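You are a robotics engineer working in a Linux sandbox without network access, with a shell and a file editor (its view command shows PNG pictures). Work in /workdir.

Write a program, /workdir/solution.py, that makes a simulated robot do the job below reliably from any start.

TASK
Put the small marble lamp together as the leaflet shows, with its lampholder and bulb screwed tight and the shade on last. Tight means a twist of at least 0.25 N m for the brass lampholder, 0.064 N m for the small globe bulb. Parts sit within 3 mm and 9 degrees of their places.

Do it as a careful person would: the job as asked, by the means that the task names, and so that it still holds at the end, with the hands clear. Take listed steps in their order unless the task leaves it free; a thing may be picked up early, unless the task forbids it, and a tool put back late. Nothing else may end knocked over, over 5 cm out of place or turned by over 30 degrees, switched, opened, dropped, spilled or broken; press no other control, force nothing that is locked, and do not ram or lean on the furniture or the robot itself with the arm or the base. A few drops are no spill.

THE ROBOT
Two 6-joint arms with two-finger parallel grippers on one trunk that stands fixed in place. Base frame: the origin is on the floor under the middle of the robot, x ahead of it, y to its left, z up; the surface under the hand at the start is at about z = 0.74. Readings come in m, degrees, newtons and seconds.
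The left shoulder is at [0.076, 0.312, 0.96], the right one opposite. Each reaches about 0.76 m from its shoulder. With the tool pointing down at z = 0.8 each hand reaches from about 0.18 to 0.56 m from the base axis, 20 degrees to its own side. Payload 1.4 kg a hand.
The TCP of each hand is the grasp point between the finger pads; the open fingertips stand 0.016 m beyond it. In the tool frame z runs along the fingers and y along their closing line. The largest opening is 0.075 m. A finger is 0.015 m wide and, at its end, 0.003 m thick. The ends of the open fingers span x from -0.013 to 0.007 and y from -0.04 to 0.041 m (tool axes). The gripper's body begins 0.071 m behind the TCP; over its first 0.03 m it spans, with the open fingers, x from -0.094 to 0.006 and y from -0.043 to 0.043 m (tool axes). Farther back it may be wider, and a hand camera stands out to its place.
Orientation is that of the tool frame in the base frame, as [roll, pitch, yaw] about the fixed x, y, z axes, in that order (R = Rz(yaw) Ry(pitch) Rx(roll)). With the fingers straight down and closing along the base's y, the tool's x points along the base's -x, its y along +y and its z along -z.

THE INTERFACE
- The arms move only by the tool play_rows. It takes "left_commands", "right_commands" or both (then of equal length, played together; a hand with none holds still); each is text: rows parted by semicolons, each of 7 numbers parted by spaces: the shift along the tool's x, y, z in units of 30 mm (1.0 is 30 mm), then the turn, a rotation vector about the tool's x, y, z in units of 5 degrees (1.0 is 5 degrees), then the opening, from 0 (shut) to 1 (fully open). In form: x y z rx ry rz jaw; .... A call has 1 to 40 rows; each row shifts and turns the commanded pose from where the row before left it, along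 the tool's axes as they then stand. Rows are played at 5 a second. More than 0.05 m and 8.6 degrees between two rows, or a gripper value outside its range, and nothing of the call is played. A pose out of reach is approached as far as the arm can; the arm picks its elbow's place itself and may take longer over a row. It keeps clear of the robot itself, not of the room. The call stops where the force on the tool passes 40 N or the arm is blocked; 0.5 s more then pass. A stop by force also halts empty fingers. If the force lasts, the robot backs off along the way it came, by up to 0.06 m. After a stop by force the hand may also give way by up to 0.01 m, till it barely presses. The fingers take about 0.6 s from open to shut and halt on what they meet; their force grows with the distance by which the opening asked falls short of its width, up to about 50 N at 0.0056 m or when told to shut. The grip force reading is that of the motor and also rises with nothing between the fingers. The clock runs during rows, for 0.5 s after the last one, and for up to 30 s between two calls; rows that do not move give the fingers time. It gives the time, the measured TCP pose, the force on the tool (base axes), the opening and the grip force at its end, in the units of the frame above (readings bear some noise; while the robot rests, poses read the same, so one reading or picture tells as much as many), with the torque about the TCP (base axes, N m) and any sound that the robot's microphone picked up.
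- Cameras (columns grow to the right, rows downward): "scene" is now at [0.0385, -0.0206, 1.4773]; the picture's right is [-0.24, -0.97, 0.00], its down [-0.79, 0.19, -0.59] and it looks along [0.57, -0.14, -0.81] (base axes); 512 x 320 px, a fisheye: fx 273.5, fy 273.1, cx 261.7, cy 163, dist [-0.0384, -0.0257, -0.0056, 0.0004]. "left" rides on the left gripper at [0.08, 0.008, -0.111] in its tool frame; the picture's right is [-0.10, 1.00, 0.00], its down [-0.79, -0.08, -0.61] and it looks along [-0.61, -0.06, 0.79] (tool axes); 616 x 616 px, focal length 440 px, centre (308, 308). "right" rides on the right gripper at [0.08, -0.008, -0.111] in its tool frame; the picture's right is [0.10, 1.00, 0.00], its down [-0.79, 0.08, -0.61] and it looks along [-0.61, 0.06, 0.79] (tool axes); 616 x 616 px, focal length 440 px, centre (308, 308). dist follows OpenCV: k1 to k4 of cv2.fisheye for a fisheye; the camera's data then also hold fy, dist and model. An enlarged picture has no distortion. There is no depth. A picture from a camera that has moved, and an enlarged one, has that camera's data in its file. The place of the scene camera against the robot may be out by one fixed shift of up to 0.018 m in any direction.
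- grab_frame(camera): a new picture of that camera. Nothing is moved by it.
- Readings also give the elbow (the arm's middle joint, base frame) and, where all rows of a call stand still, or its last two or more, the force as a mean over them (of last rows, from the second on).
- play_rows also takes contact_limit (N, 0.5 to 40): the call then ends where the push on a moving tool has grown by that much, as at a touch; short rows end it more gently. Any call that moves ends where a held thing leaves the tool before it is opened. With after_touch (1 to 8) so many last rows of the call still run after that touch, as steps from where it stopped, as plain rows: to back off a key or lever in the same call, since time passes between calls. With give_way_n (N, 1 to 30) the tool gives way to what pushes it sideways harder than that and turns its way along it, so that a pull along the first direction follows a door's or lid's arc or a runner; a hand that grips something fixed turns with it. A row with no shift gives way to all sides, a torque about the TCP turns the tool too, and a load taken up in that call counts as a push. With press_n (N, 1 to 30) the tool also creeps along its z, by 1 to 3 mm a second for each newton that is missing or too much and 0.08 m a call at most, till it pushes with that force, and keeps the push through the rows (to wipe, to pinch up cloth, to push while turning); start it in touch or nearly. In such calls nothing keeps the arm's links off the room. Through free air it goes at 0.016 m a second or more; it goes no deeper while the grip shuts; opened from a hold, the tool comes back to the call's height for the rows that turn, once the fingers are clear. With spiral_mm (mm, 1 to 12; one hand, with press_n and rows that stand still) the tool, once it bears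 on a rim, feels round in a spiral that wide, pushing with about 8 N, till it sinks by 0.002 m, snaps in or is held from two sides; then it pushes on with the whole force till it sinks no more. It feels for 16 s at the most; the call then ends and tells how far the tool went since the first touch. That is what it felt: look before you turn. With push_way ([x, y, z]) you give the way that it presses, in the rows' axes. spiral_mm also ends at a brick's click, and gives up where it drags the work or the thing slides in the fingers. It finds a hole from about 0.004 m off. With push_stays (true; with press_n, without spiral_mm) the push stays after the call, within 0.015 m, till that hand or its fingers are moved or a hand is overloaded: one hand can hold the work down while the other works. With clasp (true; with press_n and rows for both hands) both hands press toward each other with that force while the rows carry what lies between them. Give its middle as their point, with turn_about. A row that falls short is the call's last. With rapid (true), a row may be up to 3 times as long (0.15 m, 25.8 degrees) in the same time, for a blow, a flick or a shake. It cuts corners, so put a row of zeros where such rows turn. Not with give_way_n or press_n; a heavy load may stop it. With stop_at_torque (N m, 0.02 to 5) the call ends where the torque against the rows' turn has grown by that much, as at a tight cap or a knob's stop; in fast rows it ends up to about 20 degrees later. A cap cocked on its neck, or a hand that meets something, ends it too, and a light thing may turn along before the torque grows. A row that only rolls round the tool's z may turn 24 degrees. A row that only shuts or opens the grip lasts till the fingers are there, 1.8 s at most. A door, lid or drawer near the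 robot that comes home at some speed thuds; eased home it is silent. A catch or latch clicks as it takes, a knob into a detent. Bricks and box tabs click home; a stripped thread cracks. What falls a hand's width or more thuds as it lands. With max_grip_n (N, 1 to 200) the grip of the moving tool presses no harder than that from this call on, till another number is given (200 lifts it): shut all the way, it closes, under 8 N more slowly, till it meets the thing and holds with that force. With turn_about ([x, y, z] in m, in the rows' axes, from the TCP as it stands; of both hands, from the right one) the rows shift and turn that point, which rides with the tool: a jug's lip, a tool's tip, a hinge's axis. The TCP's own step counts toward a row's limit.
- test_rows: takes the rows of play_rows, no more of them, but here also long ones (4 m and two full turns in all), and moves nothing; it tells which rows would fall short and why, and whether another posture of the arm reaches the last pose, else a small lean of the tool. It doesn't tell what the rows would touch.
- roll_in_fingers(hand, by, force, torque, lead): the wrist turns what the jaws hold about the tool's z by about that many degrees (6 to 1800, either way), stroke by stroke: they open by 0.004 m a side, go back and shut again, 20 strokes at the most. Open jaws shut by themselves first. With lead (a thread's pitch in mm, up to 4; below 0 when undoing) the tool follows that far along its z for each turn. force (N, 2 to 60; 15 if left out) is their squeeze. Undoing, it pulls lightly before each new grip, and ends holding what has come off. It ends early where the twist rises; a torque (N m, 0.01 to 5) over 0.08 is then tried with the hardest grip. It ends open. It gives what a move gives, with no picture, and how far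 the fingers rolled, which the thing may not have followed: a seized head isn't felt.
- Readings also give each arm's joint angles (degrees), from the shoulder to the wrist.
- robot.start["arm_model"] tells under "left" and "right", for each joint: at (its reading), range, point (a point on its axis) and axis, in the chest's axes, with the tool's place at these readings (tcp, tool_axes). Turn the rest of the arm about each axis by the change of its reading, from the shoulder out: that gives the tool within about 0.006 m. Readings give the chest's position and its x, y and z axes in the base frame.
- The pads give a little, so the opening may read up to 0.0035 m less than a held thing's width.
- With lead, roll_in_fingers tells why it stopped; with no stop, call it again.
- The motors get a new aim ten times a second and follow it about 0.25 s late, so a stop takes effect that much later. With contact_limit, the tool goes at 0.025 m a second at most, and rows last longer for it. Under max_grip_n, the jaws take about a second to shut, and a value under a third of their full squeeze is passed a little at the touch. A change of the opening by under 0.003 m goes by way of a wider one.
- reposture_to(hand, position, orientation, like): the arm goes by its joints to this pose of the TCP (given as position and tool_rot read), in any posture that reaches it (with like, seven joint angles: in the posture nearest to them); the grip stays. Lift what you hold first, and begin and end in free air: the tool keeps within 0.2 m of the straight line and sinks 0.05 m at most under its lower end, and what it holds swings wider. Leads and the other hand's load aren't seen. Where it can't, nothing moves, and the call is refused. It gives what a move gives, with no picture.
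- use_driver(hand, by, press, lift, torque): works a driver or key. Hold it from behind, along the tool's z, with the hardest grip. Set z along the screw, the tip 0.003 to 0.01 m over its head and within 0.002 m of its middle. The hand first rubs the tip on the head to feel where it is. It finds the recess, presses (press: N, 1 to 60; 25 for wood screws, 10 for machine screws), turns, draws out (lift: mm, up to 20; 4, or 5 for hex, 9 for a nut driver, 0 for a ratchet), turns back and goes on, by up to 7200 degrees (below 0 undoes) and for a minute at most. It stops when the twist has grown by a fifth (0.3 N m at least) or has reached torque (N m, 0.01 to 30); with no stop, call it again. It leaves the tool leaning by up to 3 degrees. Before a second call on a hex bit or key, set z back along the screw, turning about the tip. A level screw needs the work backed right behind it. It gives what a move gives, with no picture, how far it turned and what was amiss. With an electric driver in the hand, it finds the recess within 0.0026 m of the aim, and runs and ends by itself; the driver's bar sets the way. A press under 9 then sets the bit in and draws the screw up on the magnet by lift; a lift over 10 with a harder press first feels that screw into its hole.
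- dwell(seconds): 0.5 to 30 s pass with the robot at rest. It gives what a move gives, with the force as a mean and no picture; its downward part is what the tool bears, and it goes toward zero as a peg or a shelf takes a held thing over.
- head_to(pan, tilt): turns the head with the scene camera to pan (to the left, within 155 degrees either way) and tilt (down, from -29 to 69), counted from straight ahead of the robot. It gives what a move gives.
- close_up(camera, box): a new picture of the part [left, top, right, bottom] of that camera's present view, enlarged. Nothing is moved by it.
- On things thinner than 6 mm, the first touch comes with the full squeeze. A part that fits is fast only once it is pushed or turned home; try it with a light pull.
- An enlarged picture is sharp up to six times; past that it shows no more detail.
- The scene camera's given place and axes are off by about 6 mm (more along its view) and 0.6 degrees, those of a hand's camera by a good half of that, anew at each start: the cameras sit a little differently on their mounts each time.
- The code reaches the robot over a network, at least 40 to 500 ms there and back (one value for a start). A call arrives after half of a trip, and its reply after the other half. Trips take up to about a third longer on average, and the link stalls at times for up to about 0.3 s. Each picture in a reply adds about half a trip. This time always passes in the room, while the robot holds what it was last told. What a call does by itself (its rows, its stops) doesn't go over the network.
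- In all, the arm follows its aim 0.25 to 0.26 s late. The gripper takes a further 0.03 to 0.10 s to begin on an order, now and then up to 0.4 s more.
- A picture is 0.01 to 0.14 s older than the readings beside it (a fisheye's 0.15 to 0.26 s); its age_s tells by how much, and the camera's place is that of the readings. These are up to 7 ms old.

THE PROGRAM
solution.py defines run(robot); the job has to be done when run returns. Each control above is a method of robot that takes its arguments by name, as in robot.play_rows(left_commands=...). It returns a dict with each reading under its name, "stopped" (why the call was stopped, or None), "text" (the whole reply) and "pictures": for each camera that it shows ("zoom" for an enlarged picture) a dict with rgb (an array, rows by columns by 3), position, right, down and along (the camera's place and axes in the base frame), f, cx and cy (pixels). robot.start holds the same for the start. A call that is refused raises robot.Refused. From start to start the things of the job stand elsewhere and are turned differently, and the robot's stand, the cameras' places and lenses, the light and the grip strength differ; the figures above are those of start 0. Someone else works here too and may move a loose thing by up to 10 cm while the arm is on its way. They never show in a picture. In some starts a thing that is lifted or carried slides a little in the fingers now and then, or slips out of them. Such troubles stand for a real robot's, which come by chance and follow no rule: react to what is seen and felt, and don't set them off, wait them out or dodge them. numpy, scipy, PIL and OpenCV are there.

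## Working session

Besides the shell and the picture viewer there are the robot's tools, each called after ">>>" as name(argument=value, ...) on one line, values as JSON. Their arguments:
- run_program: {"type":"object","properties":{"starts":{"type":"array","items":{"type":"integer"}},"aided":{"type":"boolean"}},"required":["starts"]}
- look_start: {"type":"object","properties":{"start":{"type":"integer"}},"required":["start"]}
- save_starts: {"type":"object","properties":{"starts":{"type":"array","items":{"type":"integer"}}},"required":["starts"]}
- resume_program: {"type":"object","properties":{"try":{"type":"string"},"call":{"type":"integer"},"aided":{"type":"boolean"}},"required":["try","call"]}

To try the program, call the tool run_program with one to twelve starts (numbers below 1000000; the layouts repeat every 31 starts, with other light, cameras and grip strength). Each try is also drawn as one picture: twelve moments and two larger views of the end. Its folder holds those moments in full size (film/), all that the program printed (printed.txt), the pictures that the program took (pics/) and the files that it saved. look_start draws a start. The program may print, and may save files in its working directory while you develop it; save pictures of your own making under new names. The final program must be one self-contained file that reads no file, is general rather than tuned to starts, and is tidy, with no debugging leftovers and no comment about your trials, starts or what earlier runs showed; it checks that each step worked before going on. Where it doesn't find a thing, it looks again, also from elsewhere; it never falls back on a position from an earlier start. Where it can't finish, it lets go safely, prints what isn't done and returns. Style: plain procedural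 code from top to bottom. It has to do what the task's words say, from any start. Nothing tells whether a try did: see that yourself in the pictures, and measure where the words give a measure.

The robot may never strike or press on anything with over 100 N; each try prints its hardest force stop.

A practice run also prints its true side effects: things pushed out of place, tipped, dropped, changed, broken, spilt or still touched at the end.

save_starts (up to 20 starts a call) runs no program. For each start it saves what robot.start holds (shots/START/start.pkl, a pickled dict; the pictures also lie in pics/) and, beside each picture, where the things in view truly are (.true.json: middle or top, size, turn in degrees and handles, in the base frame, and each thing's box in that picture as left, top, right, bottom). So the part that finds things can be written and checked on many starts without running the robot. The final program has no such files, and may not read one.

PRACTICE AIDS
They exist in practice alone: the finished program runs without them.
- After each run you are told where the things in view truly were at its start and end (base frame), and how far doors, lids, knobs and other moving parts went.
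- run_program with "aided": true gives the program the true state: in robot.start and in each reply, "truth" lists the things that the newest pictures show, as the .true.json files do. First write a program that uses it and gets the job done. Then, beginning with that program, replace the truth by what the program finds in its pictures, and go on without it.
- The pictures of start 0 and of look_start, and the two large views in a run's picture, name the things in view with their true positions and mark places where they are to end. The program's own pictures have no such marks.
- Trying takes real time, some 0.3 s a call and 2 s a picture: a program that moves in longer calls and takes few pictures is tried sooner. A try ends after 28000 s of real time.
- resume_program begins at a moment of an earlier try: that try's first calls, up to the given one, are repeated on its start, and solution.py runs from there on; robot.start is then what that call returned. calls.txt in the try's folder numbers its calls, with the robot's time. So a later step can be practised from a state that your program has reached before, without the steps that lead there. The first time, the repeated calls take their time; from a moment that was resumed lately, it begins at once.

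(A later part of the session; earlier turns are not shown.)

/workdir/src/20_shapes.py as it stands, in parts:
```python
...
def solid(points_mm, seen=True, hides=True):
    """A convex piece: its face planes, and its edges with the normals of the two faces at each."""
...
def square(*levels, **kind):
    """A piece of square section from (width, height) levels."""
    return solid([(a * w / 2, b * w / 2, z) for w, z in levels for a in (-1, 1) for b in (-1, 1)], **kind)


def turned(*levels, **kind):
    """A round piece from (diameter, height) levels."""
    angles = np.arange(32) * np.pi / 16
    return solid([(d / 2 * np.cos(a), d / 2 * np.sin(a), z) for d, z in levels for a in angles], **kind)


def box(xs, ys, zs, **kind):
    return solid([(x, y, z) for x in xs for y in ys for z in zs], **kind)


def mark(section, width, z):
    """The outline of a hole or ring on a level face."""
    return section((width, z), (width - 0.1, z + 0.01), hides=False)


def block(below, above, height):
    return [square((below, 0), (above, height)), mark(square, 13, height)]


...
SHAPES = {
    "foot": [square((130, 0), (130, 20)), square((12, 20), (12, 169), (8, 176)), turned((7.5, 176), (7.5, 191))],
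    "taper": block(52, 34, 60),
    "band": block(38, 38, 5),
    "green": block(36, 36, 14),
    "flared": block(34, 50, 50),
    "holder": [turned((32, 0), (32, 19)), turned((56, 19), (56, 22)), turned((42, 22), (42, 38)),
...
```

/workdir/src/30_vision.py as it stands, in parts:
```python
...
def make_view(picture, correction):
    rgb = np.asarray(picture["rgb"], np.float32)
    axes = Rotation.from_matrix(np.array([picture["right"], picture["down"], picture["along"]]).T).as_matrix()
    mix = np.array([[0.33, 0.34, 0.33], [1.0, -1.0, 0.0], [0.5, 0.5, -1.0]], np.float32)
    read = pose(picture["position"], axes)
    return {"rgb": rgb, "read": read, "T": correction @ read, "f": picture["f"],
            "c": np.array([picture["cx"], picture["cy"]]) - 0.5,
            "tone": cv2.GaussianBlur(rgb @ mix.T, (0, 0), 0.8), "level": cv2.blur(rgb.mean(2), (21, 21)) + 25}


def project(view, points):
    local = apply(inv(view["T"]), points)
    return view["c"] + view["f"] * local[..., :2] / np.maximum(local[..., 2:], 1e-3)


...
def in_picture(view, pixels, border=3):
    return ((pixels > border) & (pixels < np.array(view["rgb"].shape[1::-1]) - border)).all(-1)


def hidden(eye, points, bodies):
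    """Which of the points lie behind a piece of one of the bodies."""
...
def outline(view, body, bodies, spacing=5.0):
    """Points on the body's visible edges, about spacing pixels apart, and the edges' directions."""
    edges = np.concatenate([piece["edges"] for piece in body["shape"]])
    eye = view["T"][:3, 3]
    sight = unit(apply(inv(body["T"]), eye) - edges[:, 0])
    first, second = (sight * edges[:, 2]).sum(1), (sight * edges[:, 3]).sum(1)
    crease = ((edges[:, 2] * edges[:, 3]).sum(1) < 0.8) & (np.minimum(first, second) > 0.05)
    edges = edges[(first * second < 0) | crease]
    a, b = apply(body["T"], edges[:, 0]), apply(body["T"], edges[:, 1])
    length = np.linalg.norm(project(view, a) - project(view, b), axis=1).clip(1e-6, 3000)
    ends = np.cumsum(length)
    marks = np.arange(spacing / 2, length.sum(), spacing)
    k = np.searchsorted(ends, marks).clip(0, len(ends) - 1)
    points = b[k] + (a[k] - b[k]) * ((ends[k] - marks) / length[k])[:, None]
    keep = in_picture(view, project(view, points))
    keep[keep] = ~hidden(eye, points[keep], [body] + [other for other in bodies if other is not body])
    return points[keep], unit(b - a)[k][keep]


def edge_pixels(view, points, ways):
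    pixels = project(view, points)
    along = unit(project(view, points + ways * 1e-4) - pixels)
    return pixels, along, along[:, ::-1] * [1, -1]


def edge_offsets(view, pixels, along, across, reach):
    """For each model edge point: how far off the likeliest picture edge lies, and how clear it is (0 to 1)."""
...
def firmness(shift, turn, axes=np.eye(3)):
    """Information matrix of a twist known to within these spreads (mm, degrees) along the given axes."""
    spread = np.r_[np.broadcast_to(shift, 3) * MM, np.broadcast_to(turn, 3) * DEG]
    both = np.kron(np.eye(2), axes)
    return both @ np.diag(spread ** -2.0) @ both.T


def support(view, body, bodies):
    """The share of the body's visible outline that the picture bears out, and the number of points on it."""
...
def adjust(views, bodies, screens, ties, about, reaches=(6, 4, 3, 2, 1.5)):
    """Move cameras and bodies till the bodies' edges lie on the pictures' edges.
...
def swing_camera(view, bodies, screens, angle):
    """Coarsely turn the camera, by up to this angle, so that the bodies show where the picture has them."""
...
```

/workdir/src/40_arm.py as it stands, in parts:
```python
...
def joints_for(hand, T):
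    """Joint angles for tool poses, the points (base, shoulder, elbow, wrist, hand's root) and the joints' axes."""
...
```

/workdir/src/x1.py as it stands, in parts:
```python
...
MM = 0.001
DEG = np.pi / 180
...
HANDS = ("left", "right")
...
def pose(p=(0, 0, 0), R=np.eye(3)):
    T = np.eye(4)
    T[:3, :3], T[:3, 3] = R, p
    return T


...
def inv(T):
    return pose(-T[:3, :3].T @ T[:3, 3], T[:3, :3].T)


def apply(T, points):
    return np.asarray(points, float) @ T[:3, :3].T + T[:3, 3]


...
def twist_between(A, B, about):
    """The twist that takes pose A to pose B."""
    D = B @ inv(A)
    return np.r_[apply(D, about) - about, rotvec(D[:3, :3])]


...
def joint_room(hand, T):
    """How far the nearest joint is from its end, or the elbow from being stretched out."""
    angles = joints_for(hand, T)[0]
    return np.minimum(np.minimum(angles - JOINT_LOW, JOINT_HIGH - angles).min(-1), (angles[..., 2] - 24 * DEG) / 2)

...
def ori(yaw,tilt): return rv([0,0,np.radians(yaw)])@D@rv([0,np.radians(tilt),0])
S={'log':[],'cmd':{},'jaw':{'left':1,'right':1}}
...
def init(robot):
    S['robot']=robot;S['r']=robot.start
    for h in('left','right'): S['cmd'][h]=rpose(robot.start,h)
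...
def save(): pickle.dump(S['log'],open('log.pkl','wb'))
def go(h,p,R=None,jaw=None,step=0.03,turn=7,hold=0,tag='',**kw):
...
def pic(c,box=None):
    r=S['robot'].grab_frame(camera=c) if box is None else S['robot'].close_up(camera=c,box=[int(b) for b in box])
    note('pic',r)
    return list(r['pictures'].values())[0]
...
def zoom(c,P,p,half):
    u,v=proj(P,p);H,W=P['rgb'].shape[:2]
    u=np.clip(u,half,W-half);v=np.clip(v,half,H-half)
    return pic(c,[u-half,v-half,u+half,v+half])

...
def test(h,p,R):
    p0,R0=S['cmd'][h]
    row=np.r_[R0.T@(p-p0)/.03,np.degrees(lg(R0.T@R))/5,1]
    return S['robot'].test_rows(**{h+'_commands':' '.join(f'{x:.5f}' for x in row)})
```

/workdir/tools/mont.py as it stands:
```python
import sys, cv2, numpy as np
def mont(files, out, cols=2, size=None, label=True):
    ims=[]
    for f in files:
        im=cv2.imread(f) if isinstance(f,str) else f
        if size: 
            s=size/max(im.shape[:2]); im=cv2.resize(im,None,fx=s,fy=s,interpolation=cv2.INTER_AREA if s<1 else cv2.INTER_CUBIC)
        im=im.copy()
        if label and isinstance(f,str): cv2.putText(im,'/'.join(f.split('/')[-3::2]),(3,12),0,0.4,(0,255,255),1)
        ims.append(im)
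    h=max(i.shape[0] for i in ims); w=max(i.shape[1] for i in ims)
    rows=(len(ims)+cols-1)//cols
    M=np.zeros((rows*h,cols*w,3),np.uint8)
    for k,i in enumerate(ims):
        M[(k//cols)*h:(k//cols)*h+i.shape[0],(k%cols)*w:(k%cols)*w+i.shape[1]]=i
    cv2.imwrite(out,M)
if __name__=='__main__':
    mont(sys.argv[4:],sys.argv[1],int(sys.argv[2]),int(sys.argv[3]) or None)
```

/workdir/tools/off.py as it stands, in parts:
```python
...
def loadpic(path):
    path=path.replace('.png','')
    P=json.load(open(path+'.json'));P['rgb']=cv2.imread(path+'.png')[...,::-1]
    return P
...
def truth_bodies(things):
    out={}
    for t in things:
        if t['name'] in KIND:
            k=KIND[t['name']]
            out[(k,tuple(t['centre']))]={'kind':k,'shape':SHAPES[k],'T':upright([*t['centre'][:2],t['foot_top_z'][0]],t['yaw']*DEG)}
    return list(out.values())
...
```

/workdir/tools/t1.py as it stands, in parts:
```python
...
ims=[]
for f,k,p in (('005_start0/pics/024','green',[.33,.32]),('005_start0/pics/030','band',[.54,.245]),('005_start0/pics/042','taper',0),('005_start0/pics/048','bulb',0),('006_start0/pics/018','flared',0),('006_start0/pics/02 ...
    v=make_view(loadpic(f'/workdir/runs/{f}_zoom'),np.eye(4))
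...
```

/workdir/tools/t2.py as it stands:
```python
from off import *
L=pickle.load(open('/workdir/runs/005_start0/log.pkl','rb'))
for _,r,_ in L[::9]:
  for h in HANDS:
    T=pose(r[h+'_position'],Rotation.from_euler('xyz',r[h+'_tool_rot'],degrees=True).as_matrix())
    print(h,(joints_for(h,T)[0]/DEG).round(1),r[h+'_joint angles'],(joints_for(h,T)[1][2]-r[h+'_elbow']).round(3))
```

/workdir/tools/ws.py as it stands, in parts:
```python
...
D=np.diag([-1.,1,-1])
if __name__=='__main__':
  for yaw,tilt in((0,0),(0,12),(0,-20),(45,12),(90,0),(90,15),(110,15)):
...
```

>>> run_program(starts=[10,4,7], aided=true)

```text
start 10: the program ran to its end; ended at 273 s after 348 calls; force stops 0; side effects: none; picture: runs/007_start10/film.png
truly, at the start (base frame, m): tall marble taper middle [0.264, 0.313, 0.77], turned -133.0 degrees; brass band middle [0.49, 0.315, 0.757], turned -90.0 degrees; brass band middle [0.49, 0.245, 0.757], turned -90.0 degrees; brass band middle [0.49, 0.175, 0.757], turned -90.0 degrees; green marble block middle [0.387, 0.22, 0.747], turned -102.0 degrees; green marble block middle [0.284, 0.229, 0.747], turned 97.0 degrees; flared marble block middle [0.273, 0.017, 0.765], turned 124.0 degrees; small linen lampshade middle [0.567, -0.385, 0.785], turned -165.0 degrees; brass lampholder middle [0.329, -0.188, 0.759], turned 41.0 degrees; small globe bulb middle [0.262, -0.102, 0.772], turned 48.0 degrees; marble lamp foot middle [0.405, -0.03, 0.835], turned -90.0 degrees
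truly, at the end (base frame, m): tall marble taper middle [0.264, 0.313, 0.77], turned -133.0 degrees; brass band middle [0.49, 0.315, 0.757], turned -90.0 degrees; brass band middle [0.49, 0.245, 0.757], turned -90.0 degrees; brass band middle [0.49, 0.175, 0.757], turned -90.0 degrees; green marble block middle [0.387, 0.22, 0.747], turned -102.0 degrees; green marble block middle [0.284, 0.229, 0.747], turned 97.0 degrees; flared marble block middle [0.273, 0.017, 0.765], turned 124.0 degrees; small linen lampshade middle [0.567, -0.385, 0.785], turned -165.0 degrees; brass lampholder middle [0.329, -0.188, 0.759], turned 41.0 degrees; small globe bulb middle [0.262, -0.102, 0.772], turned 48.0 degrees

start 4: the program ran to its end; ended at 262 s after 348 calls; force stops 0; side effects: none; picture: runs/007_start4/film.png
truly, at the start (base frame, m): tall marble taper middle [0.346, 0.06, 0.77], turned 69.0 degrees; brass band middle [0.44, 0.265, 0.757], turned -90.0 degrees; brass band middle [0.44, 0.195, 0.757], turned -90.0 degrees; brass band middle [0.44, 0.125, 0.757], turned -90.0 degrees; green marble block middle [0.328, 0.244, 0.747], turned -40.0 degrees; green marble block middle [0.303, 0.17, 0.747], turned -29.0 degrees; flared marble block middle [0.281, -0.31, 0.765], turned -69.0 degrees; small linen lampshade middle [0.434, -0.281, 0.785], turned -32.0 degrees; brass lampholder middle [0.263, -0.217, 0.759], turned 64.0 degrees; small globe bulb middle [0.53, -0.455, 0.772], turned -118.0 degrees; marble lamp foot middle [0.355, -0.08, 0.835], turned -90.0 degrees; leaflet middle [0.67, 0.019, 0.873], turned -87.0 degrees
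truly, at the end (base frame, m): tall marble taper middle [0.346, 0.06, 0.77], turned 69.0 degrees; brass band middle [0.44, 0.265, 0.757], turned -90.0 degrees; brass band middle [0.44, 0.195, 0.757], turned -90.0 degrees; brass band middle [0.44, 0.125, 0.757], turned -90.0 degrees; green marble block middle [0.328, 0.244, 0.747], turned -40.0 degrees; green marble block middle [0.303, 0.17, 0.747], turned -29.0 degrees; flared marble block middle [0.281, -0.31, 0.765], turned -69.0 degrees; small linen lampshade middle [0.434, -0.281, 0.785], turned -32.0 degrees; brass lampholder middle [0.263, -0.217, 0.759], turned 64.0 degrees; small globe bulb middle [0.53, -0.455, 0.772], turned -118.0 degrees; model shelf middle [0.305, 0.905, 0.757], turned 0.0 degrees

start 7: the program ran to its end; ended at 263 s after 348 calls; force stops 0; side effects: none; picture: runs/007_start7/film.png
truly, at the start (base frame, m): tall marble taper middle [0.346, 0.366, 0.77], turned 23.0 degrees; brass band middle [0.54, 0.365, 0.757], turned -90.0 degrees; brass band middle [0.54, 0.295, 0.757], turned -90.0 degrees; brass band middle [0.54, 0.225, 0.757], turned -90.0 degrees; green marble block middle [0.399, 0.21, 0.747], turned 102.0 degrees; green marble block middle [0.45, 0.346, 0.747], turned 168.0 degrees; flared marble block middle [0.326, 0.17, 0.765], turned -46.0 degrees; small linen lampshade middle [0.476, -0.218, 0.785], turned 93.0 degrees; brass lampholder middle [0.331, -0.05, 0.759], turned -4.0 degrees; small globe bulb middle [0.314, -0.17, 0.772], turned -56.0 degrees; marble lamp foot middle [0.455, 0.02, 0.835], turned -90.0 degrees
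truly, at the end (base frame, m): tall marble taper middle [0.346, 0.366, 0.77], turned 23.0 degrees; brass band middle [0.54, 0.365, 0.757], turned -90.0 degrees; brass band middle [0.54, 0.295, 0.757], turned -90.0 degrees; brass band middle [0.54, 0.225, 0.757], turned -90.0 degrees; green marble block middle [0.399, 0.21, 0.747], turned 102.0 degrees; green marble block middle [0.45, 0.346, 0.747], turned 168.0 degrees; flared marble block middle [0.326, 0.17, 0.765], turned -46.0 degrees; small linen lampshade middle [0.476, -0.218, 0.785], turned 93.0 degrees; brass lampholder middle [0.331, -0.05, 0.759], turned -4.0 degrees; small globe bulb middle [0.314, -0.17, 0.772], turned -56.0 degrees
 right t 253.9 p [ 0.4294 -0.0355  1.0627] err mm [-2.3 -3.1 -2.4] deg [0.8 0.2 1. ] F [-2.9, -3.6, -3.0] T [0.01, 0.0, 0.02] o 0.0751 0.1 right hand out of reach, approached as far as the arm can: row 1 (row 1: joint 4 at its end (1 is at the shoulder); short by 0.003 m and 1.0 degrees)
```

```bash
cd /workdir; cat >> src/20_shapes.py <<'EOF'

FINGERS = [[solid([(x, side * y, z) for z, xs, thick in ((16, (-8, 7), 3), (-71, (-94, 6), 26))
                   for x in xs for y in (0, thick)])] for side in (1, -1)]
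PALM = [box((-94, 6), (-62, 62), (-95, -69)), box((-74, -14), (-30, 30), (-210, -95)),
        box((-14, 100), (-14, 14), (-130, -112))]


def gripper_bodies(T, opening):
    return [{"shape": PALM, "T": T}] + [{"shape": shape, "T": T @ pose([0, side * opening / 2, 0])}
                                        for shape, side in zip(FINGERS, (1, -1))]

EOF
cat > tools/shapefit.py <<'EOF'
from off import *
def rT(r,h): return pose(r[h+'_position'],Rotation.from_euler('xyz',r[h+'_tool_rot'],degrees=True).as_matrix())
def load_run(D):
    L=pickle.load(open(D+'/log.pkl','rb'))
    W=truth_bodies([t for _,r,_ in L for t in r.get('truth',[])])
    files=sorted(glob.glob(D+'/pics/*.png'),key=lambda f:int(os.path.basename(f).split('_')[0]))[3:]
    out=[];last=None
    for tag,r,_ in L:
        if tag=='pic': out.append((files[len(out)],last))
        else: last=r
    return W,out
def handof(P,r):
    if P['position'][2]>1.4: return None
    return min(HANDS,key=lambda h:np.linalg.norm(np.array(r[h+'_position'])-P['position']))
MK={
'foot':(lambda w,t,rw,z1,tw,z2,sd,z3,z0:[square((w,z0),(w,t)),square((rw,t),(rw,z1),(tw,z2)),turned((sd,z2),(sd,z3))],[130,22,12,169,8,176,7.5,191,1],[0,7]),
'taper':(lambda a,b,h,o:[square((a,0),(b,h)),mark(square,o,h)],[52,36,60,12.5],[2]),
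'flared':(lambda a,b,h,o:[square((a,0),(b,h)),mark(square,o,h)],[36,50,50,12.5],[1]),
'band':(lambda a,h,o:[square((a,0),(a,h)),mark(square,o,h)],[38,5,12.5],[0]),
'green':(lambda a,h,o:[square((a,0),(a,h)),mark(square,o,h)],[36,14,12.5],[0]),
'holder':(lambda a,z1,b,z2,c,z3,o:[turned((a,0),(a,z1)),turned((b,z1),(b,z2)),turned((c,z2),(c,z3)),mark(turned,o,z3)],[32,19,56,22,42,38,15],[2,5]),
}
if __name__=='__main__':
  data=[]
  for D in ('005_start0','006_start0','007_start10'):
    W,pics=load_run('/workdir/runs/'+D)
    for f,r in pics:
        P=loadpic(f)
        if 'dist' in P: continue
        data.append((W,f,P,r))
  for k,(mk,x,fixed) in MK.items():
    x=np.array(x,float);cases=[]
    for W,f,P,r in data:
        if k!='foot' and 'zoom' not in f: continue
        if k=='foot' and '007' in f and len(cases)>16: continue
        v=make_view(P,np.eye(4));h=handof(P,r)
        for b in W:
            if b['kind']!=k: continue
            c=b['T'][:3,3]+[0,0,.01]
            if not in_picture(v,project(v,c),40 if k!='foot' else 0) or v['f']/np.linalg.norm(c-v['T'][:3,3])<(1200 if k=='foot' else 3500): continue
            b=dict(b,shape=mk(*x));T0=v['T']
            def scr(v=v,h=h,r=r): return gripper_bodies(v['T']@inv(v['read'])@rT(r,h),.07) if h else []
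            swing_camera(v,[b],scr(),7*DEG)
            adjust([v],[b],scr(),[(v,None,T0,firmness(15,4))],T0[:3,3],(14,10,8,6,4,3,2,1.5))
            s,n=support(v,b,scr())
            if s>.65: cases.append((v,b,scr(),T0))
            break
    def cost(x):
        sh=mk(*x);tot=0
        for v,b,sc,T0 in cases:
            b['shape']=sh
            adjust([v],[b],sc,[(v,None,T0,firmness(15,4))],T0[:3,3],(3,2))
            p,w=outline(v,b,sc,3);o,c=edge_offsets(v,*edge_pixels(v,p,w),3)
            tot+=np.sum(c*o**2/(o**2+1.5))/np.sum(c)
        return tot/len(cases)
    best=cost(x)
    for st in (.8,.4,.4,.2,.1):
        for i in range(len(x)):
            if i in fixed: continue
            for sg in (1,-1):
                imp=False
                while True:
                    y=x.copy();y[i]+=sg*st;c=cost(y)
                    if c<best: best,x,imp=c,y,True
                    else: break
                if imp: break
    print(k,len(cases),x.round(1),best,flush=True)
EOF
cd tools; time python3 shapefit.py
```

```text
Traceback (most recent call last):
  File "/workdir/tools/shapefit.py", line 63, in <module>
    y=x.copy();y[i]+=sg*st;c=cost(y)
                             ~~~~^^^
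  File "/workdir/tools/shapefit.py", line 53, in cost
    p,w=outline(v,b,sc,3);o,c=edge_offsets(v,*edge_pixels(v,p,w),3)
                              ~~~~~~~~~~~~^^^^^^^^^^^^^^^^^^^^^^^^^
  File "/workdir/src/30_vision.py", line 79, in edge_offsets
    strips = [sample(view["tone"], line + s * along[:, None]) for s in (-2, 0, 2)]
              ~~~~~~^^^^^^^^^^^^^^^^^^^^^^^^^^^^^^^^^^^^^^^^^
  File "/workdir/src/30_vision.py", line 21, in sample
    return cv2.remap(image, pixels[..., 0], pixels[..., 1], cv2.INTER_LINEAR, borderMode=cv2.BORDER_REPLICATE)
           ~~~~~~~~~^^^^^^^^^^^^^^^^^^^^^^^^^^^^^^^^^^^^^^^^^^^^^^^^^^^^^^^^^^^^^^^^^^^^^^^^^^^^^^^^^^^^^^^^^^
cv2.error: OpenCV(4.12.0) /io/opencv/modules/imgproc/src/imgwarp.cpp:1703: error: (-215:Assertion failed) !_map1.empty() in function 'remap'


real	0m6.613s
user	0m5.854s
sys	0m0.624s
```

```bash
cd /workdir/tools; sed -i 's/if s>.65:/if s>.65 and n>130:/' shapefit.py; time python3 shapefit.py
```

```text
Traceback (most recent call last):
  File "/workdir/tools/shapefit.py", line 63, in <module>
    y=x.copy();y[i]+=sg*st;c=cost(y)
                             ~~~~^^^
  File "/workdir/tools/shapefit.py", line 53, in cost
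    p,w=outline(v,b,sc,3);o,c=edge_offsets(v,*edge_pixels(v,p,w),3)
                              ~~~~~~~~~~~~^^^^^^^^^^^^^^^^^^^^^^^^^
  File "/workdir/src/30_vision.py", line 79, in edge_offsets
    strips = [sample(view["tone"], line + s * along[:, None]) for s in (-2, 0, 2)]
              ~~~~~~^^^^^^^^^^^^^^^^^^^^^^^^^^^^^^^^^^^^^^^^^
  File "/workdir/src/30_vision.py", line 21, in sample
    return cv2.remap(image, pixels[..., 0], pixels[..., 1], cv2.INTER_LINEAR, borderMode=cv2.BORDER_REPLICATE)
           ~~~~~~~~~^^^^^^^^^^^^^^^^^^^^^^^^^^^^^^^^^^^^^^^^^^^^^^^^^^^^^^^^^^^^^^^^^^^^^^^^^^^^^^^^^^^^^^^^^^
cv2.error: OpenCV(4.12.0) /io/opencv/modules/imgproc/src/imgwarp.cpp:1703: error: (-215:Assertion failed) !_map1.empty() in function 'remap'


real	0m6.265s
user	0m5.967s
sys	0m0.477s
```

```bash
cd /workdir; python3 - <<'EOF'
s=open('src/30_vision.py').read()
s=s.replace('''"f": picture["f"],
''','''"f": picture["f"], "fingers": [],
''')
s=s.replace('''    keep[keep] = ~hidden(eye, points[keep], [body]''','''    keep[keep] = ~hidden(np.zeros(3), apply(inv(view["T"]), points[keep]), view["fingers"])
    keep[keep] = ~hidden(eye, points[keep], [body]''')
open('src/30_vision.py','w').write(s)
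s=open('tools/shapefit.py').read()
s=s.replace("def scr(v=v,h=h,r=r): return gripper_bodies(v['T']@inv(v['read'])@rT(r,h),.07) if h else []","scr=lambda:[]\n            if h: v['fingers']=gripper_bodies(inv(v['read'])@rT(r,h),.07)")
open('tools/shapefit.py','w').write(s)
EOF
cd tools; time python3 shapefit.py
```

```text
foot 17 [130.   20.4  12.  169.8   8.  176.    7.5 191.    1. ] 0.11123655095294632
taper 1 [52.2 36.2 60.  13. ] 0.08853142126944714
flared 2 [36.1 50.  49.7 13.2] 0.0750893057661847
band 2 [38.   4.9 14.2] 0.13321568426687128
green 1 [36.  13.4 13.3] 0.1810454094956489
holder 2 [28.6 18.9 56.  22.  43.1 38.  15.5] 0.13207794624668864
real	0m20.050s
user	0m19.821s
sys	0m0.384s
```

```bash
cd /workdir; sed -i 's/block(52, 34, 60)/block(52, 36, 60)/; s/block(34, 50, 50)/block(36, 50, 50)/; s/(12, 169), (8, 176)/(12, 170), (8, 176)/; s/mark(square, 13, height)/mark(square, 13.3, height)/' src/20_shapes.py
cat > tools/calib.py <<'EOF'
from shapefit import *
res={}
for D in ('007_start10','007_start4','007_start7'):
    W,pics=load_run('/workdir/runs/'+D)
    W=[b for b in W if b['kind'] not in('shade',)]
    V=[]
    for f,r in pics:
        P=loadpic(f)
        if 'dist' in P: continue
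        v=make_view(P,np.eye(4));h=handof(P,r);v['h']=h;v['r']=r;v['file']=f
        if h: v['fingers']=gripper_bodies(inv(v['read'])@rT(r,h),.07)
        T0=v['T']
        swing_camera(v,W,[],7*DEG);v.pop('field')
        adjust([v],W,[],[(v,None,T0,firmness(15,4))],T0[:3,3],(14,10,8,6,4,3,2,1.5))
        V.append(v)
    foot=[b for b in W if b['kind']=='foot'][0]
    st={id(b):b['T'] for b in W}
    def cost(vs):
        tot=n=0
        for v in vs:
            for b in W:
                p,w=outline(v,b,W,4)
                if len(p): o,c=edge_offsets(v,*edge_pixels(v,p,w),2);tot+=np.sum(c*o**2/(o**2+.5));n+=c.sum()
        return tot/n
    for it in range(2):
        C=adjust(V,W,[],[(v,None,v['read'],firmness(15,4)) for v in V]+[(b,None,st[id(b)],firmness([.4,.4,.2],[.01,.01,.4])) for b in W if b is not foot],foot['T'][:3,3],(3,2))
        for h in (None,'left','right'):
            vs=[v for v in V if v['h']==h];out=[]
            ks=(.99,.995,1,1.005,1.01)
            for k in ks:
                us=[dict(v,f=v['f']*k) for v in vs[::(3 if h else 1)]]
                for u in us: adjust([u],W,[],[(u,None,u['read'],firmness(15,4))],u['T'][:3,3],(4,2,1.5))
                out.append(cost(us))
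            k=ks[np.argmin(out)]
            print(D,h,np.array(out))
            for v in vs:v['f']*=k
    for i,v in enumerate(V):
        C=adjust([v],W,[],[(v,None,v['read'],firmness(15,4))],v['T'][:3,3],(3,2,1.5))
        if v['h']:
            Tr=rT(v['r'],v['h']);Tt=v['T']@inv(v['read'])@Tr
            res.setdefault((D,v['h']),[]).append((Tr,Tt,support(v,foot,W),v['r'],v['file']))
        else: print('scene',twist_between(v['read'],v['T'],foot['T'][:3,3])/np.repeat([MM,DEG],3))
pickle.dump(res,open('/workdir/v/calib.pkl','wb'))
for (Tr,Tt,s,r,f) in res[('007_start10','left')][:20]:
    print((joints_for('left',Tr)[0]/DEG).round(0),(twist_between(Tr,Tt,Tr[:3,3])/np.repeat([MM,DEG],3)).round(1),round(s[0],2),s[1])
EOF
cd tools; time python3 calib.py
```

```text
007_start10 None [0.2427 0.2396 0.238  0.2377 0.2332]
007_start10 left [0.2772 0.2709 0.2677 0.2695 0.2773]
007_start10 right [0.3414 0.3406 0.3415 0.3499 0.3567]
007_start10 None [0.2325 0.2335 0.2379 0.2373 0.2372]
007_start10 left [0.2751 0.2697 0.2672 0.2675 0.2746]
007_start10 right [0.3408 0.3359 0.336  0.3424 0.3483]
scene [-10.2088  -0.3978   1.4525   0.229   -0.0204   0.1887]
scene [-8.902   0.6465 -1.6509  0.241  -0.3699  0.1204]
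scene [-8.1442 -0.1111 -5.7212  0.2142  0.4082  0.0821]
scene [-10.3249   0.4786   0.6421   0.0933  -0.0947   0.1458]
007_start4 None [0.2254 0.225  0.2244 0.2251 0.2253]
007_start4 left [0.292  0.2925 0.2965 0.3061 0.3152]
007_start4 right [0.248  0.2509 0.254  0.2598 0.2677]
007_start4 None [0.2295 0.2295 0.2307 0.2325 0.2314]
007_start4 left [0.2962 0.2936 0.2937 0.3013 0.3079]
007_start4 right [0.2397 0.2364 0.2372 0.2443 0.251 ]
scene [ -1.2615   5.8055 -20.0532   0.2246   0.8999  -0.2175]
scene [  1.8682   7.4913 -25.5891   0.1587   0.0441  -0.2662]
scene [  0.5213   8.6332 -22.6077   0.5686   0.4578  -0.4354]
scene [ -0.8961   8.0712 -21.3539   0.4171   0.7942  -0.2698]
007_start7 None [0.228  0.2173 0.2156 0.2279 0.212 ]
007_start7 left [0.2629 0.2601 0.2635 0.2662 0.2694]
007_start7 right [0.2667 0.2688 0.2765 0.2877 0.2981]
007_start7 None [0.2184 0.2181 0.2166 0.2194 0.219 ]
007_start7 left [0.2646 0.2604 0.2621 0.2651 0.2704]
007_start7 right [0.2567 0.2587 0.2622 0.2695 0.2794]
scene [ -0.382  -29.1257  -3.7811  -0.891    0.3155  -0.2536]
scene [  1.1209 -28.47    -6.7229  -0.9422   0.1747  -0.3041]
scene [ -2.906  -26.5098   3.5644  -1.639    0.1069  -0.5799]
scene [ -0.3685 -28.5279  -4.5419  -0.9809   0.4466  -0.3132]
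[-37. -39. 143.  29.  -9.   6.] [-0.9 -4.3  3.7 -0.3  0.6 -0. ] 0.87 267
[-37. -39. 143.  29.  -9.   7.] [-0.4 -3.4  3.9 -0.3  0.6  0.2] 0.89 266
[-37. -40. 144.  29.  -9.   7.] [-1.  -3.9  3.7 -0.3  0.5 -0.1] 0.87 268
[-43.  -1. 104.  48.   2.  -7.] [ 3.  -4.6  2.1 -0.   0.8  0.3] 0.85 277
[-54.  16.  82.  60.  12. -28.] [ 2.9 -3.1 -1.9 -0.2  0.5  0.4] 0.85 238
[-60.  17. 100.  38.  12. -35.] [ 3.1 -2.3 -1.7  0.2  0.9  0.4] 0.85 286
[-64.  16. 105.  27.  39. -45.] [ 3.8 -0.2  2.7  0.   1.6  0.5] 0.88 205
[-22.   2. 114.  40. -38.  54.] [-3.1 -4.6  5.1 -0.2  0.5  0.3] 0.8 239
[-21.   2. 114.  40. -38.  55.] [-1.9 -2.7  5.1 -0.2  0.5  0.6] 0.78 236
[-22.   2. 115.  40. -38.  54.] [-2.9 -4.3  5.1 -0.4  0.5  0.4] 0.83 236
[-17. -11. 114.  49. -33.  45.] [-1.8 -5.6  5.3 -0.5  0.4  0.2] 0.87 213
[-58.  14.  86.  64.  22. -49.] [ 4.1 -1.7 -1.9 -0.1  0.5  0.5] 0.84 281
[-24.  18. 108.  34. -38.  60.] [-3.8 -3.6  4.1 -0.2  0.5  0.6] 0.89 265
[-50.  16.  88.  58.  15. -38.] [ 4.2 -2.  -0.9 -0.2  0.7  0.4] 0.9 299
[-50. -18. 123.  38.   9. -14.] [ 1.2 -4.7  2.9  0.1  0.8 -0. ] 0.86 278
[-50. -18. 123.  39.   9. -14.] [ 1.2 -4.1  3.   0.1  0.8  0. ] 0.85 281
[-50. -18. 123.  38.   9. -15.] [ 1.2 -5.   3.   0.1  0.8 -0.1] 0.85 276
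[-51.  11. 117.  26.  16. -21.] [ 1.7 -2.2 -0.1 -0.2  0.8  0.2] 0.88 412
[-55.  -6. 120.  29.  18. -29.] [ 2.8 -1.7 -0.  -0.2  0.6  0.2] 0.88 282
[-51.  13. 102.  32.  -3.  -9.] [ 1.1 -3.5  0.2  0.2  0.8  0.2] 0.84 269
real	2m8.257s
user	2m19.437s
sys	0m3.952s
```

```bash
cd /workdir; cat > tools/calib2.py <<'EOF'
from off import *
res=pickle.load(open('/workdir/v/calib.pkl','rb'))
U=np.repeat([MM,DEG],3)
def feats(h,T,level):
    q,pts,ax=joints_for(h,T);p=T[:3,3]
    J=np.vstack([np.cross(ax,p-pts).T,ax.T])
    cols=[J*2*DEG];
    cam=apply(T,[.08,0,-.111]);R=T[:3,:3]
    cols.append(np.vstack([R,0*R])*3*MM);cols.append(np.vstack([np.cross(R.T,p-cam).T,R])*.4*DEG)
    masses=[(1.5,(pts[1]+pts[2])/2,1),(1.0,(pts[2]+pts[3])/2,2),(.45,pts[3]*.3+pts[4]*.7+.04*ax[4],3),(.4,apply(T,[-.044,0,-.16]),4),(.7,apply(T,[-.042,0,-.085]),5)]
    tau=np.array([sum(np.cross(c-pts[j],[0,0,-9.8*m])@ax[j] for m,c,k in masses if k>=j) for j in range(6)])
    if level>=1: cols.append((J*tau*np.array([0,.1,.1,.5,.5,0])*DEG)[:,1:5])
    if level>=2: cols.append((J*np.tanh(tau/np.array([1,.5,.5,.1,.1,1]))*.3*DEG)[:,[1,3,4]])
    if level>=3: cols.append(np.eye(6)[:,:3]*2*MM)
    if level>=4: cols.append(J*(q-[0,.2,1.8,.8,0,0])*1*DEG)
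    return np.hstack(cols)/U[:,None]
for (D,h),L in res.items():
    L=[l for l in L if l[2][0]>.6]
    y=np.concatenate([twist_between(Tr,Tt,Tr[:3,3])/U for Tr,Tt,*_ in L])
    print(D,h,len(L),len(res[D,h]),'raw',np.sqrt((y.reshape(-1,6)**2).mean(0)).round(1))
    for level in range(5):
        A=np.vstack([feats(h,l[0],level) for l in L]);w=np.tile(np.repeat([1/.6,1/.15],3),len(L))
        x=np.linalg.solve((A.T*w*w)@A+np.eye(A.shape[1]),(A.T*w*w)@y)
        e=(y-A@x).reshape(-1,6)
        print('  ',level,e.std(0).round(2),x.round(1) if level==3 else '')
EOF
cd tools; python3 calib2.py
```

```text
007_start10 left 38 38 raw [2.6 4.1 3.1 0.2 0.7 0.4]
   0 [0.55 0.69 1.46 0.15 0.17 0.21] 
   1 [0.49 0.75 1.27 0.13 0.16 0.19] 
   2 [0.49 0.76 1.27 0.13 0.16 0.19] 
   3 [0.49 0.72 1.28 0.13 0.16 0.19] [ 0.1 -0.1  0.3 -0.3 -0.4 -0.2 -2.3 -0.7  0.2 -0.7 -0.1  0.2  0.6  0.   1.1  1.1 -0.  -0.   0.2 -0.1  0.2  1. ]
   4 [0.47 0.73 1.19 0.14 0.16 0.19] 
007_start10 right 38 38 raw [1.7 6.3 5.6 2.3 1.  1.2]
   0 [1.44 1.02 2.61 0.16 0.41 0.26] 
   1 [1.55 1.11 1.95 0.22 0.4  0.27] 
   2 [1.54 1.1  1.96 0.22 0.4  0.26] 
   3 [1.36 0.56 1.58 0.12 0.36 0.25] [ 0.3 -0.2  0.4  0.8 -1.   0.5  0.9  0.2 -3.2  0.9 -0.1  0.   0.   0.3 -1.2 -2.7 -0.   0.1  0.6  4.9  2.  -3.9]
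   4 [1.35 0.55 1.59 0.13 0.35 0.25] 
007_start4 left 37 38 raw [6.5 9.9 6.5 2.  3.1 1.6]
   0 [1.14 1.52 2.82 0.27 0.33 0.26] 
   1 [1.25 1.3  1.85 0.36 0.28 0.26] 
   2 [1.25 1.3  1.85 0.36 0.28 0.26] 
   3 [1.05 0.81 1.47 0.26 0.24 0.25] [-0.5  0.1  0.6 -1.7  1.1 -0.8 -0.9 -1.5 -1.7 -1.1 -0.9  0.3 -0.  -1.  -0.9 -1.1  0.1 -0.3 -0.2 -5.1  1.4 -0.8]
   4 [1.04 0.81 1.47 0.24 0.23 0.25] 
007_start4 right 37 38 raw [4.6 4.2 8.2 1.1 1.2 0.4]
   0 [1.16 1.05 1.78 0.28 0.13 0.21] 
   1 [1.25 1.09 1.29 0.25 0.11 0.18] 
   2 [1.24 1.09 1.3  0.24 0.11 0.17] 
   3 [0.95 0.71 0.85 0.16 0.13 0.17] [-0.1 -0.2  0.3  0.5  0.3  0.1 -1.1  0.5 -1.2  0.6 -0.4 -0.1  0.2  1.  -1.  -3.4  0.2  0.1  0.3  4.7 -0.  -3.3]
   4 [0.92 0.69 0.86 0.15 0.13 0.17] 
007_start7 left 38 38 raw [1.4 3.6 2.9 0.8 0.4 1.2]
   0 [0.94 1.29 1.96 0.26 0.28 0.26] 
   1 [0.92 1.24 1.4  0.26 0.29 0.18] 
   2 [0.93 1.26 1.39 0.26 0.29 0.17] 
   3 [0.91 1.2  1.32 0.24 0.28 0.17] [-0.1 -0.2  0.2 -0.6  0.3 -0.6 -0.6 -0.1  2.   0.1  0.4 -0.1  0.6 -0.3  1.5  1.3 -0.  -0.1  0.8 -2.3  0.1  1. ]
   4 [0.89 1.17 1.33 0.25 0.26 0.16] 
007_start7 right 38 38 raw [2.1 6.5 3.  0.7 2.2 0.9]
   0 [0.93 0.89 1.1  0.15 0.26 0.16] 
   1 [0.99 0.89 1.09 0.12 0.24 0.14] 
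   2 [0.98 0.89 1.1  0.12 0.24 0.14] 
   3 [0.88 0.72 1.08 0.09 0.18 0.14] [ 0.2 -0.3  0.4 -0.4 -0.7 -0.6 -1.2  0.2  0.   0.3 -1.3 -0.2  0.2 -0.2 -0.8 -2.3 -0.  -0.1  0.4 -1.4  2.3 -3.2]
   4 [0.84 0.68 1.07 0.08 0.17 0.13] 
```

```bash
cd /workdir; cat src/x1.py > solution.py; cat >> solution.py <<'EOF'
def run(robot):
    init(robot)
    robot.head_to(pan=0,tilt=60)
    go('left',[.3,.4,.98],ori(0,-10))
    h='right'
    go(h,[.36,-.25,.98],ori(0,-20))
    rng=np.random.default_rng(1);out=[]
    while len(out)<700:
        p=rng.uniform([.15,-.55,.755],[.42,.1,1.1]);R=ori(rng.uniform(-100,150),-rng.uniform(-10,75))
        if rng.random()<.4:p[2]=rng.uniform(.755,.82)
        if joint_room(h,pose(p,R))<2*DEG: continue
        out.append((p,R,test(h,p,R)['text']))
    pickle.dump(out,open('self.pkl','wb'))
    go(h,[.36,-.15,.98],ori(30,-45));go(h,[.36,-.15,.9])
    pic(h)
    for j in (1,.5,.15):
        go(h,[.36,-.15,.9],jaw=j,hold=3);pic(h,[158,180,458,480])
    go('left',[.36,.0,.97],ori(-80,-30))
    P=pic('left');zoom('left',P,[.35,-.155,.91],70)
    go('left',[.3,.4,.98],ori(0,-10))
    go(h,[.37,-.03,.9],ori(0,-45),jaw=0,hold=3)
    for x in np.arange(.38,.425,.005):
        r=go(h,[x,-.03,.9],tag='push')
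        if np.linalg.norm(r['right_ft_force'])>22:break
    P=pic('scene');print([t for t in S['log'][-1][1]['truth'] if 'foot' in t['name']])
    go(h,[.35,-.03,.9],tag='back')
    go(h,[.42,-.03,.9],tag='contact',contact_limit=4)
    go(h,S['cmd'][h][0],tag='zero',hold=3)
    go(h,S['cmd'][h][0]-[.02,0,0],tag='back')
    save()
EOF
```

```text
(no output)
```

>>> run_program(starts=[10], aided=true)

```text
start 10: the program ran to its end; ended at 97 s after 731 calls; force stops 0; side effects: none; picture: runs/008_start10/film.png
truly, at the start (base frame, m): tall marble taper middle [0.264, 0.313, 0.77], turned -133.0 degrees; brass band middle [0.49, 0.315, 0.757], turned -90.0 degrees; brass band middle [0.49, 0.245, 0.757], turned -90.0 degrees; brass band middle [0.49, 0.175, 0.757], turned -90.0 degrees; green marble block middle [0.387, 0.22, 0.747], turned -102.0 degrees; green marble block middle [0.284, 0.229, 0.747], turned 97.0 degrees; flared marble block middle [0.273, 0.017, 0.765], turned 124.0 degrees; small linen lampshade middle [0.567, -0.385, 0.785], turned -165.0 degrees; brass lampholder middle [0.329, -0.188, 0.759], turned 41.0 degrees; small globe bulb middle [0.262, -0.102, 0.772], turned 48.0 degrees; marble lamp foot middle [0.405, -0.03, 0.835], turned -90.0 degrees
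truly, at the end (base frame, m): tall marble taper middle [0.264, 0.313, 0.77], turned -133.0 degrees; brass band middle [0.49, 0.315, 0.757], turned -90.0 degrees; brass band middle [0.49, 0.245, 0.757], turned -90.0 degrees; brass band middle [0.49, 0.175, 0.757], turned -90.0 degrees; green marble block middle [0.387, 0.22, 0.747], turned -102.0 degrees; green marble block middle [0.284, 0.229, 0.747], turned 97.0 degrees; flared marble block middle [0.273, 0.017, 0.765], turned 124.0 degrees; small linen lampshade middle [0.567, -0.385, 0.785], turned -165.0 degrees; brass lampholder middle [0.329, -0.188, 0.759], turned 41.0 degrees; small globe bulb middle [0.262, -0.102, 0.772], turned 48.0 degrees; marble lamp foot middle [0.405, -0.03, 0.835], turned -90.0 degrees; leaflet middle [0.732, -0.018, 0.873], turned -85.0 degrees
push right t 85.6 p [ 0.3778 -0.0303  0.9004] err mm [-2.2 -0.3  0.4] deg [-0.1 -0.   0.2] F [-2.5, -4.0, -0.8] T [0.04, -0.05, 0.04] o 0.0002 43.8 
push right t 86.4 p [ 0.3808 -0.0313  0.9003] err mm [-4.2 -1.3  0.3] deg [-0.4  0.3  0.3] F [-3.6, -1.3, 1.3] T [0.02, -0.08, -0.06] o 0.0002 43.4 
push right t 87.2 p [ 0.3813 -0.0314  0.8998] err mm [-8.7 -1.4 -0.2] deg [-0.7  0.9  1. ] F [-5.1, -1.9, 1.8] T [0.04, -0.07, -0.04] o 0.0002 43.7 
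push right t 88.0 p [ 0.3818 -0.0311  0.8983] err mm [-13.2  -1.1  -1.7] deg [-1.   1.8  1.5] F [-5.7, -2.0, 0.8] T [0.0, -0.07, -0.02] o 0.0002 43.4 
push right t 88.8 p [ 0.3822 -0.0309  0.8963] err mm [-17.8  -0.9  -3.7] deg [-1.2  2.7  2. ] F [-6.0, -0.4, 2.2] T [0.02, -0.07, -0.06] o 0.0002 44.0 
push right t 89.6 p [ 0.3864 -0.0305  0.897 ] err mm [-18.6  -0.5  -3. ] deg [-1.2  2.9  2.2] F [-7.0, -2.4, 2.6] T [0.0, -0.11, -0.02] o 0.0002 43.9 
push right t 90.4 p [ 0.3908 -0.0299  0.8978] err mm [-19.2   0.1  -2.2] deg [-1.3  3.1  2.2] F [-7.5, -1.1, 2.6] T [0.01, -0.08, -0.05] o 0.0002 43.9 
push right t 91.2 p [ 0.3957 -0.03    0.8994] err mm [-19.3   0.   -0.6] deg [-1.4  3.   2.2] F [-7.5, -1.3, 3.8] T [-0.04, -0.01, -0.06] o 0.0002 43.8 
push right t 92.0 p [ 0.4019 -0.0303  0.9016] err mm [-18.1  -0.3   1.6] deg [-1.2  2.5  2. ] F [-6.9, -1.2, 4.1] T [-0.02, 0.02, -0.02] o 0.0002 43.3 
[{'name': 'marble lamp foot', 'centre': [0.418, -0.03, 0.843], 'size': [0.13, 0.13, 0.191], 'yaw': -90.0, 'tilt': 7, 'foot_top_z': [0.74, 0.946]}]
back right t 93.3 p [ 0.3476 -0.0308  0.8972] err mm [-2.4 -0.8 -2.8] deg [-0.8  0.8  0.2] F [2.1, 4.4, 0.5] T [-0.01, 0.07, 0.04] o 0.0002 43.9 
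contact right t 94.4 p [ 0.3504 -0.0292  0.8979] err mm [-69.6   0.8  -2.1] deg [-0.2  0.3  0.2] F [0.0, 1.0, -0.2] T [0.03, 0.0, -0.01] o 0.0002 43.4 stopped in row 1 (right hand): the force on the tool changed by as much as was asked; the commanded pose now lies on the row's line, as far along as the tool got
zero right t 95.8 p [ 0.3504 -0.0292  0.8979] err mm [0. 0. 0.] deg [0. 0. 0.] F [-0.4, -0.3, -0.3] T [0.0, -0.01, 0.03] o 0.0002 43.6 
back right t 96.6 p [ 0.3322 -0.0284  0.8995] err mm [1.8 0.8 1.6] deg [ 0.2 -0.1  0. ] F [1.5, 1.0, -0.6] T [0.04, 0.04, 0.04] o 0.0002 43.5
```

```bash
cd /workdir; D=$(ls -d runs/* | tail -1); F=($(ls $D/pics/*zoom.png)); python3 tools/mont.py v/a.png 2 0 ${F[@]}
```

```text
(no output)
```

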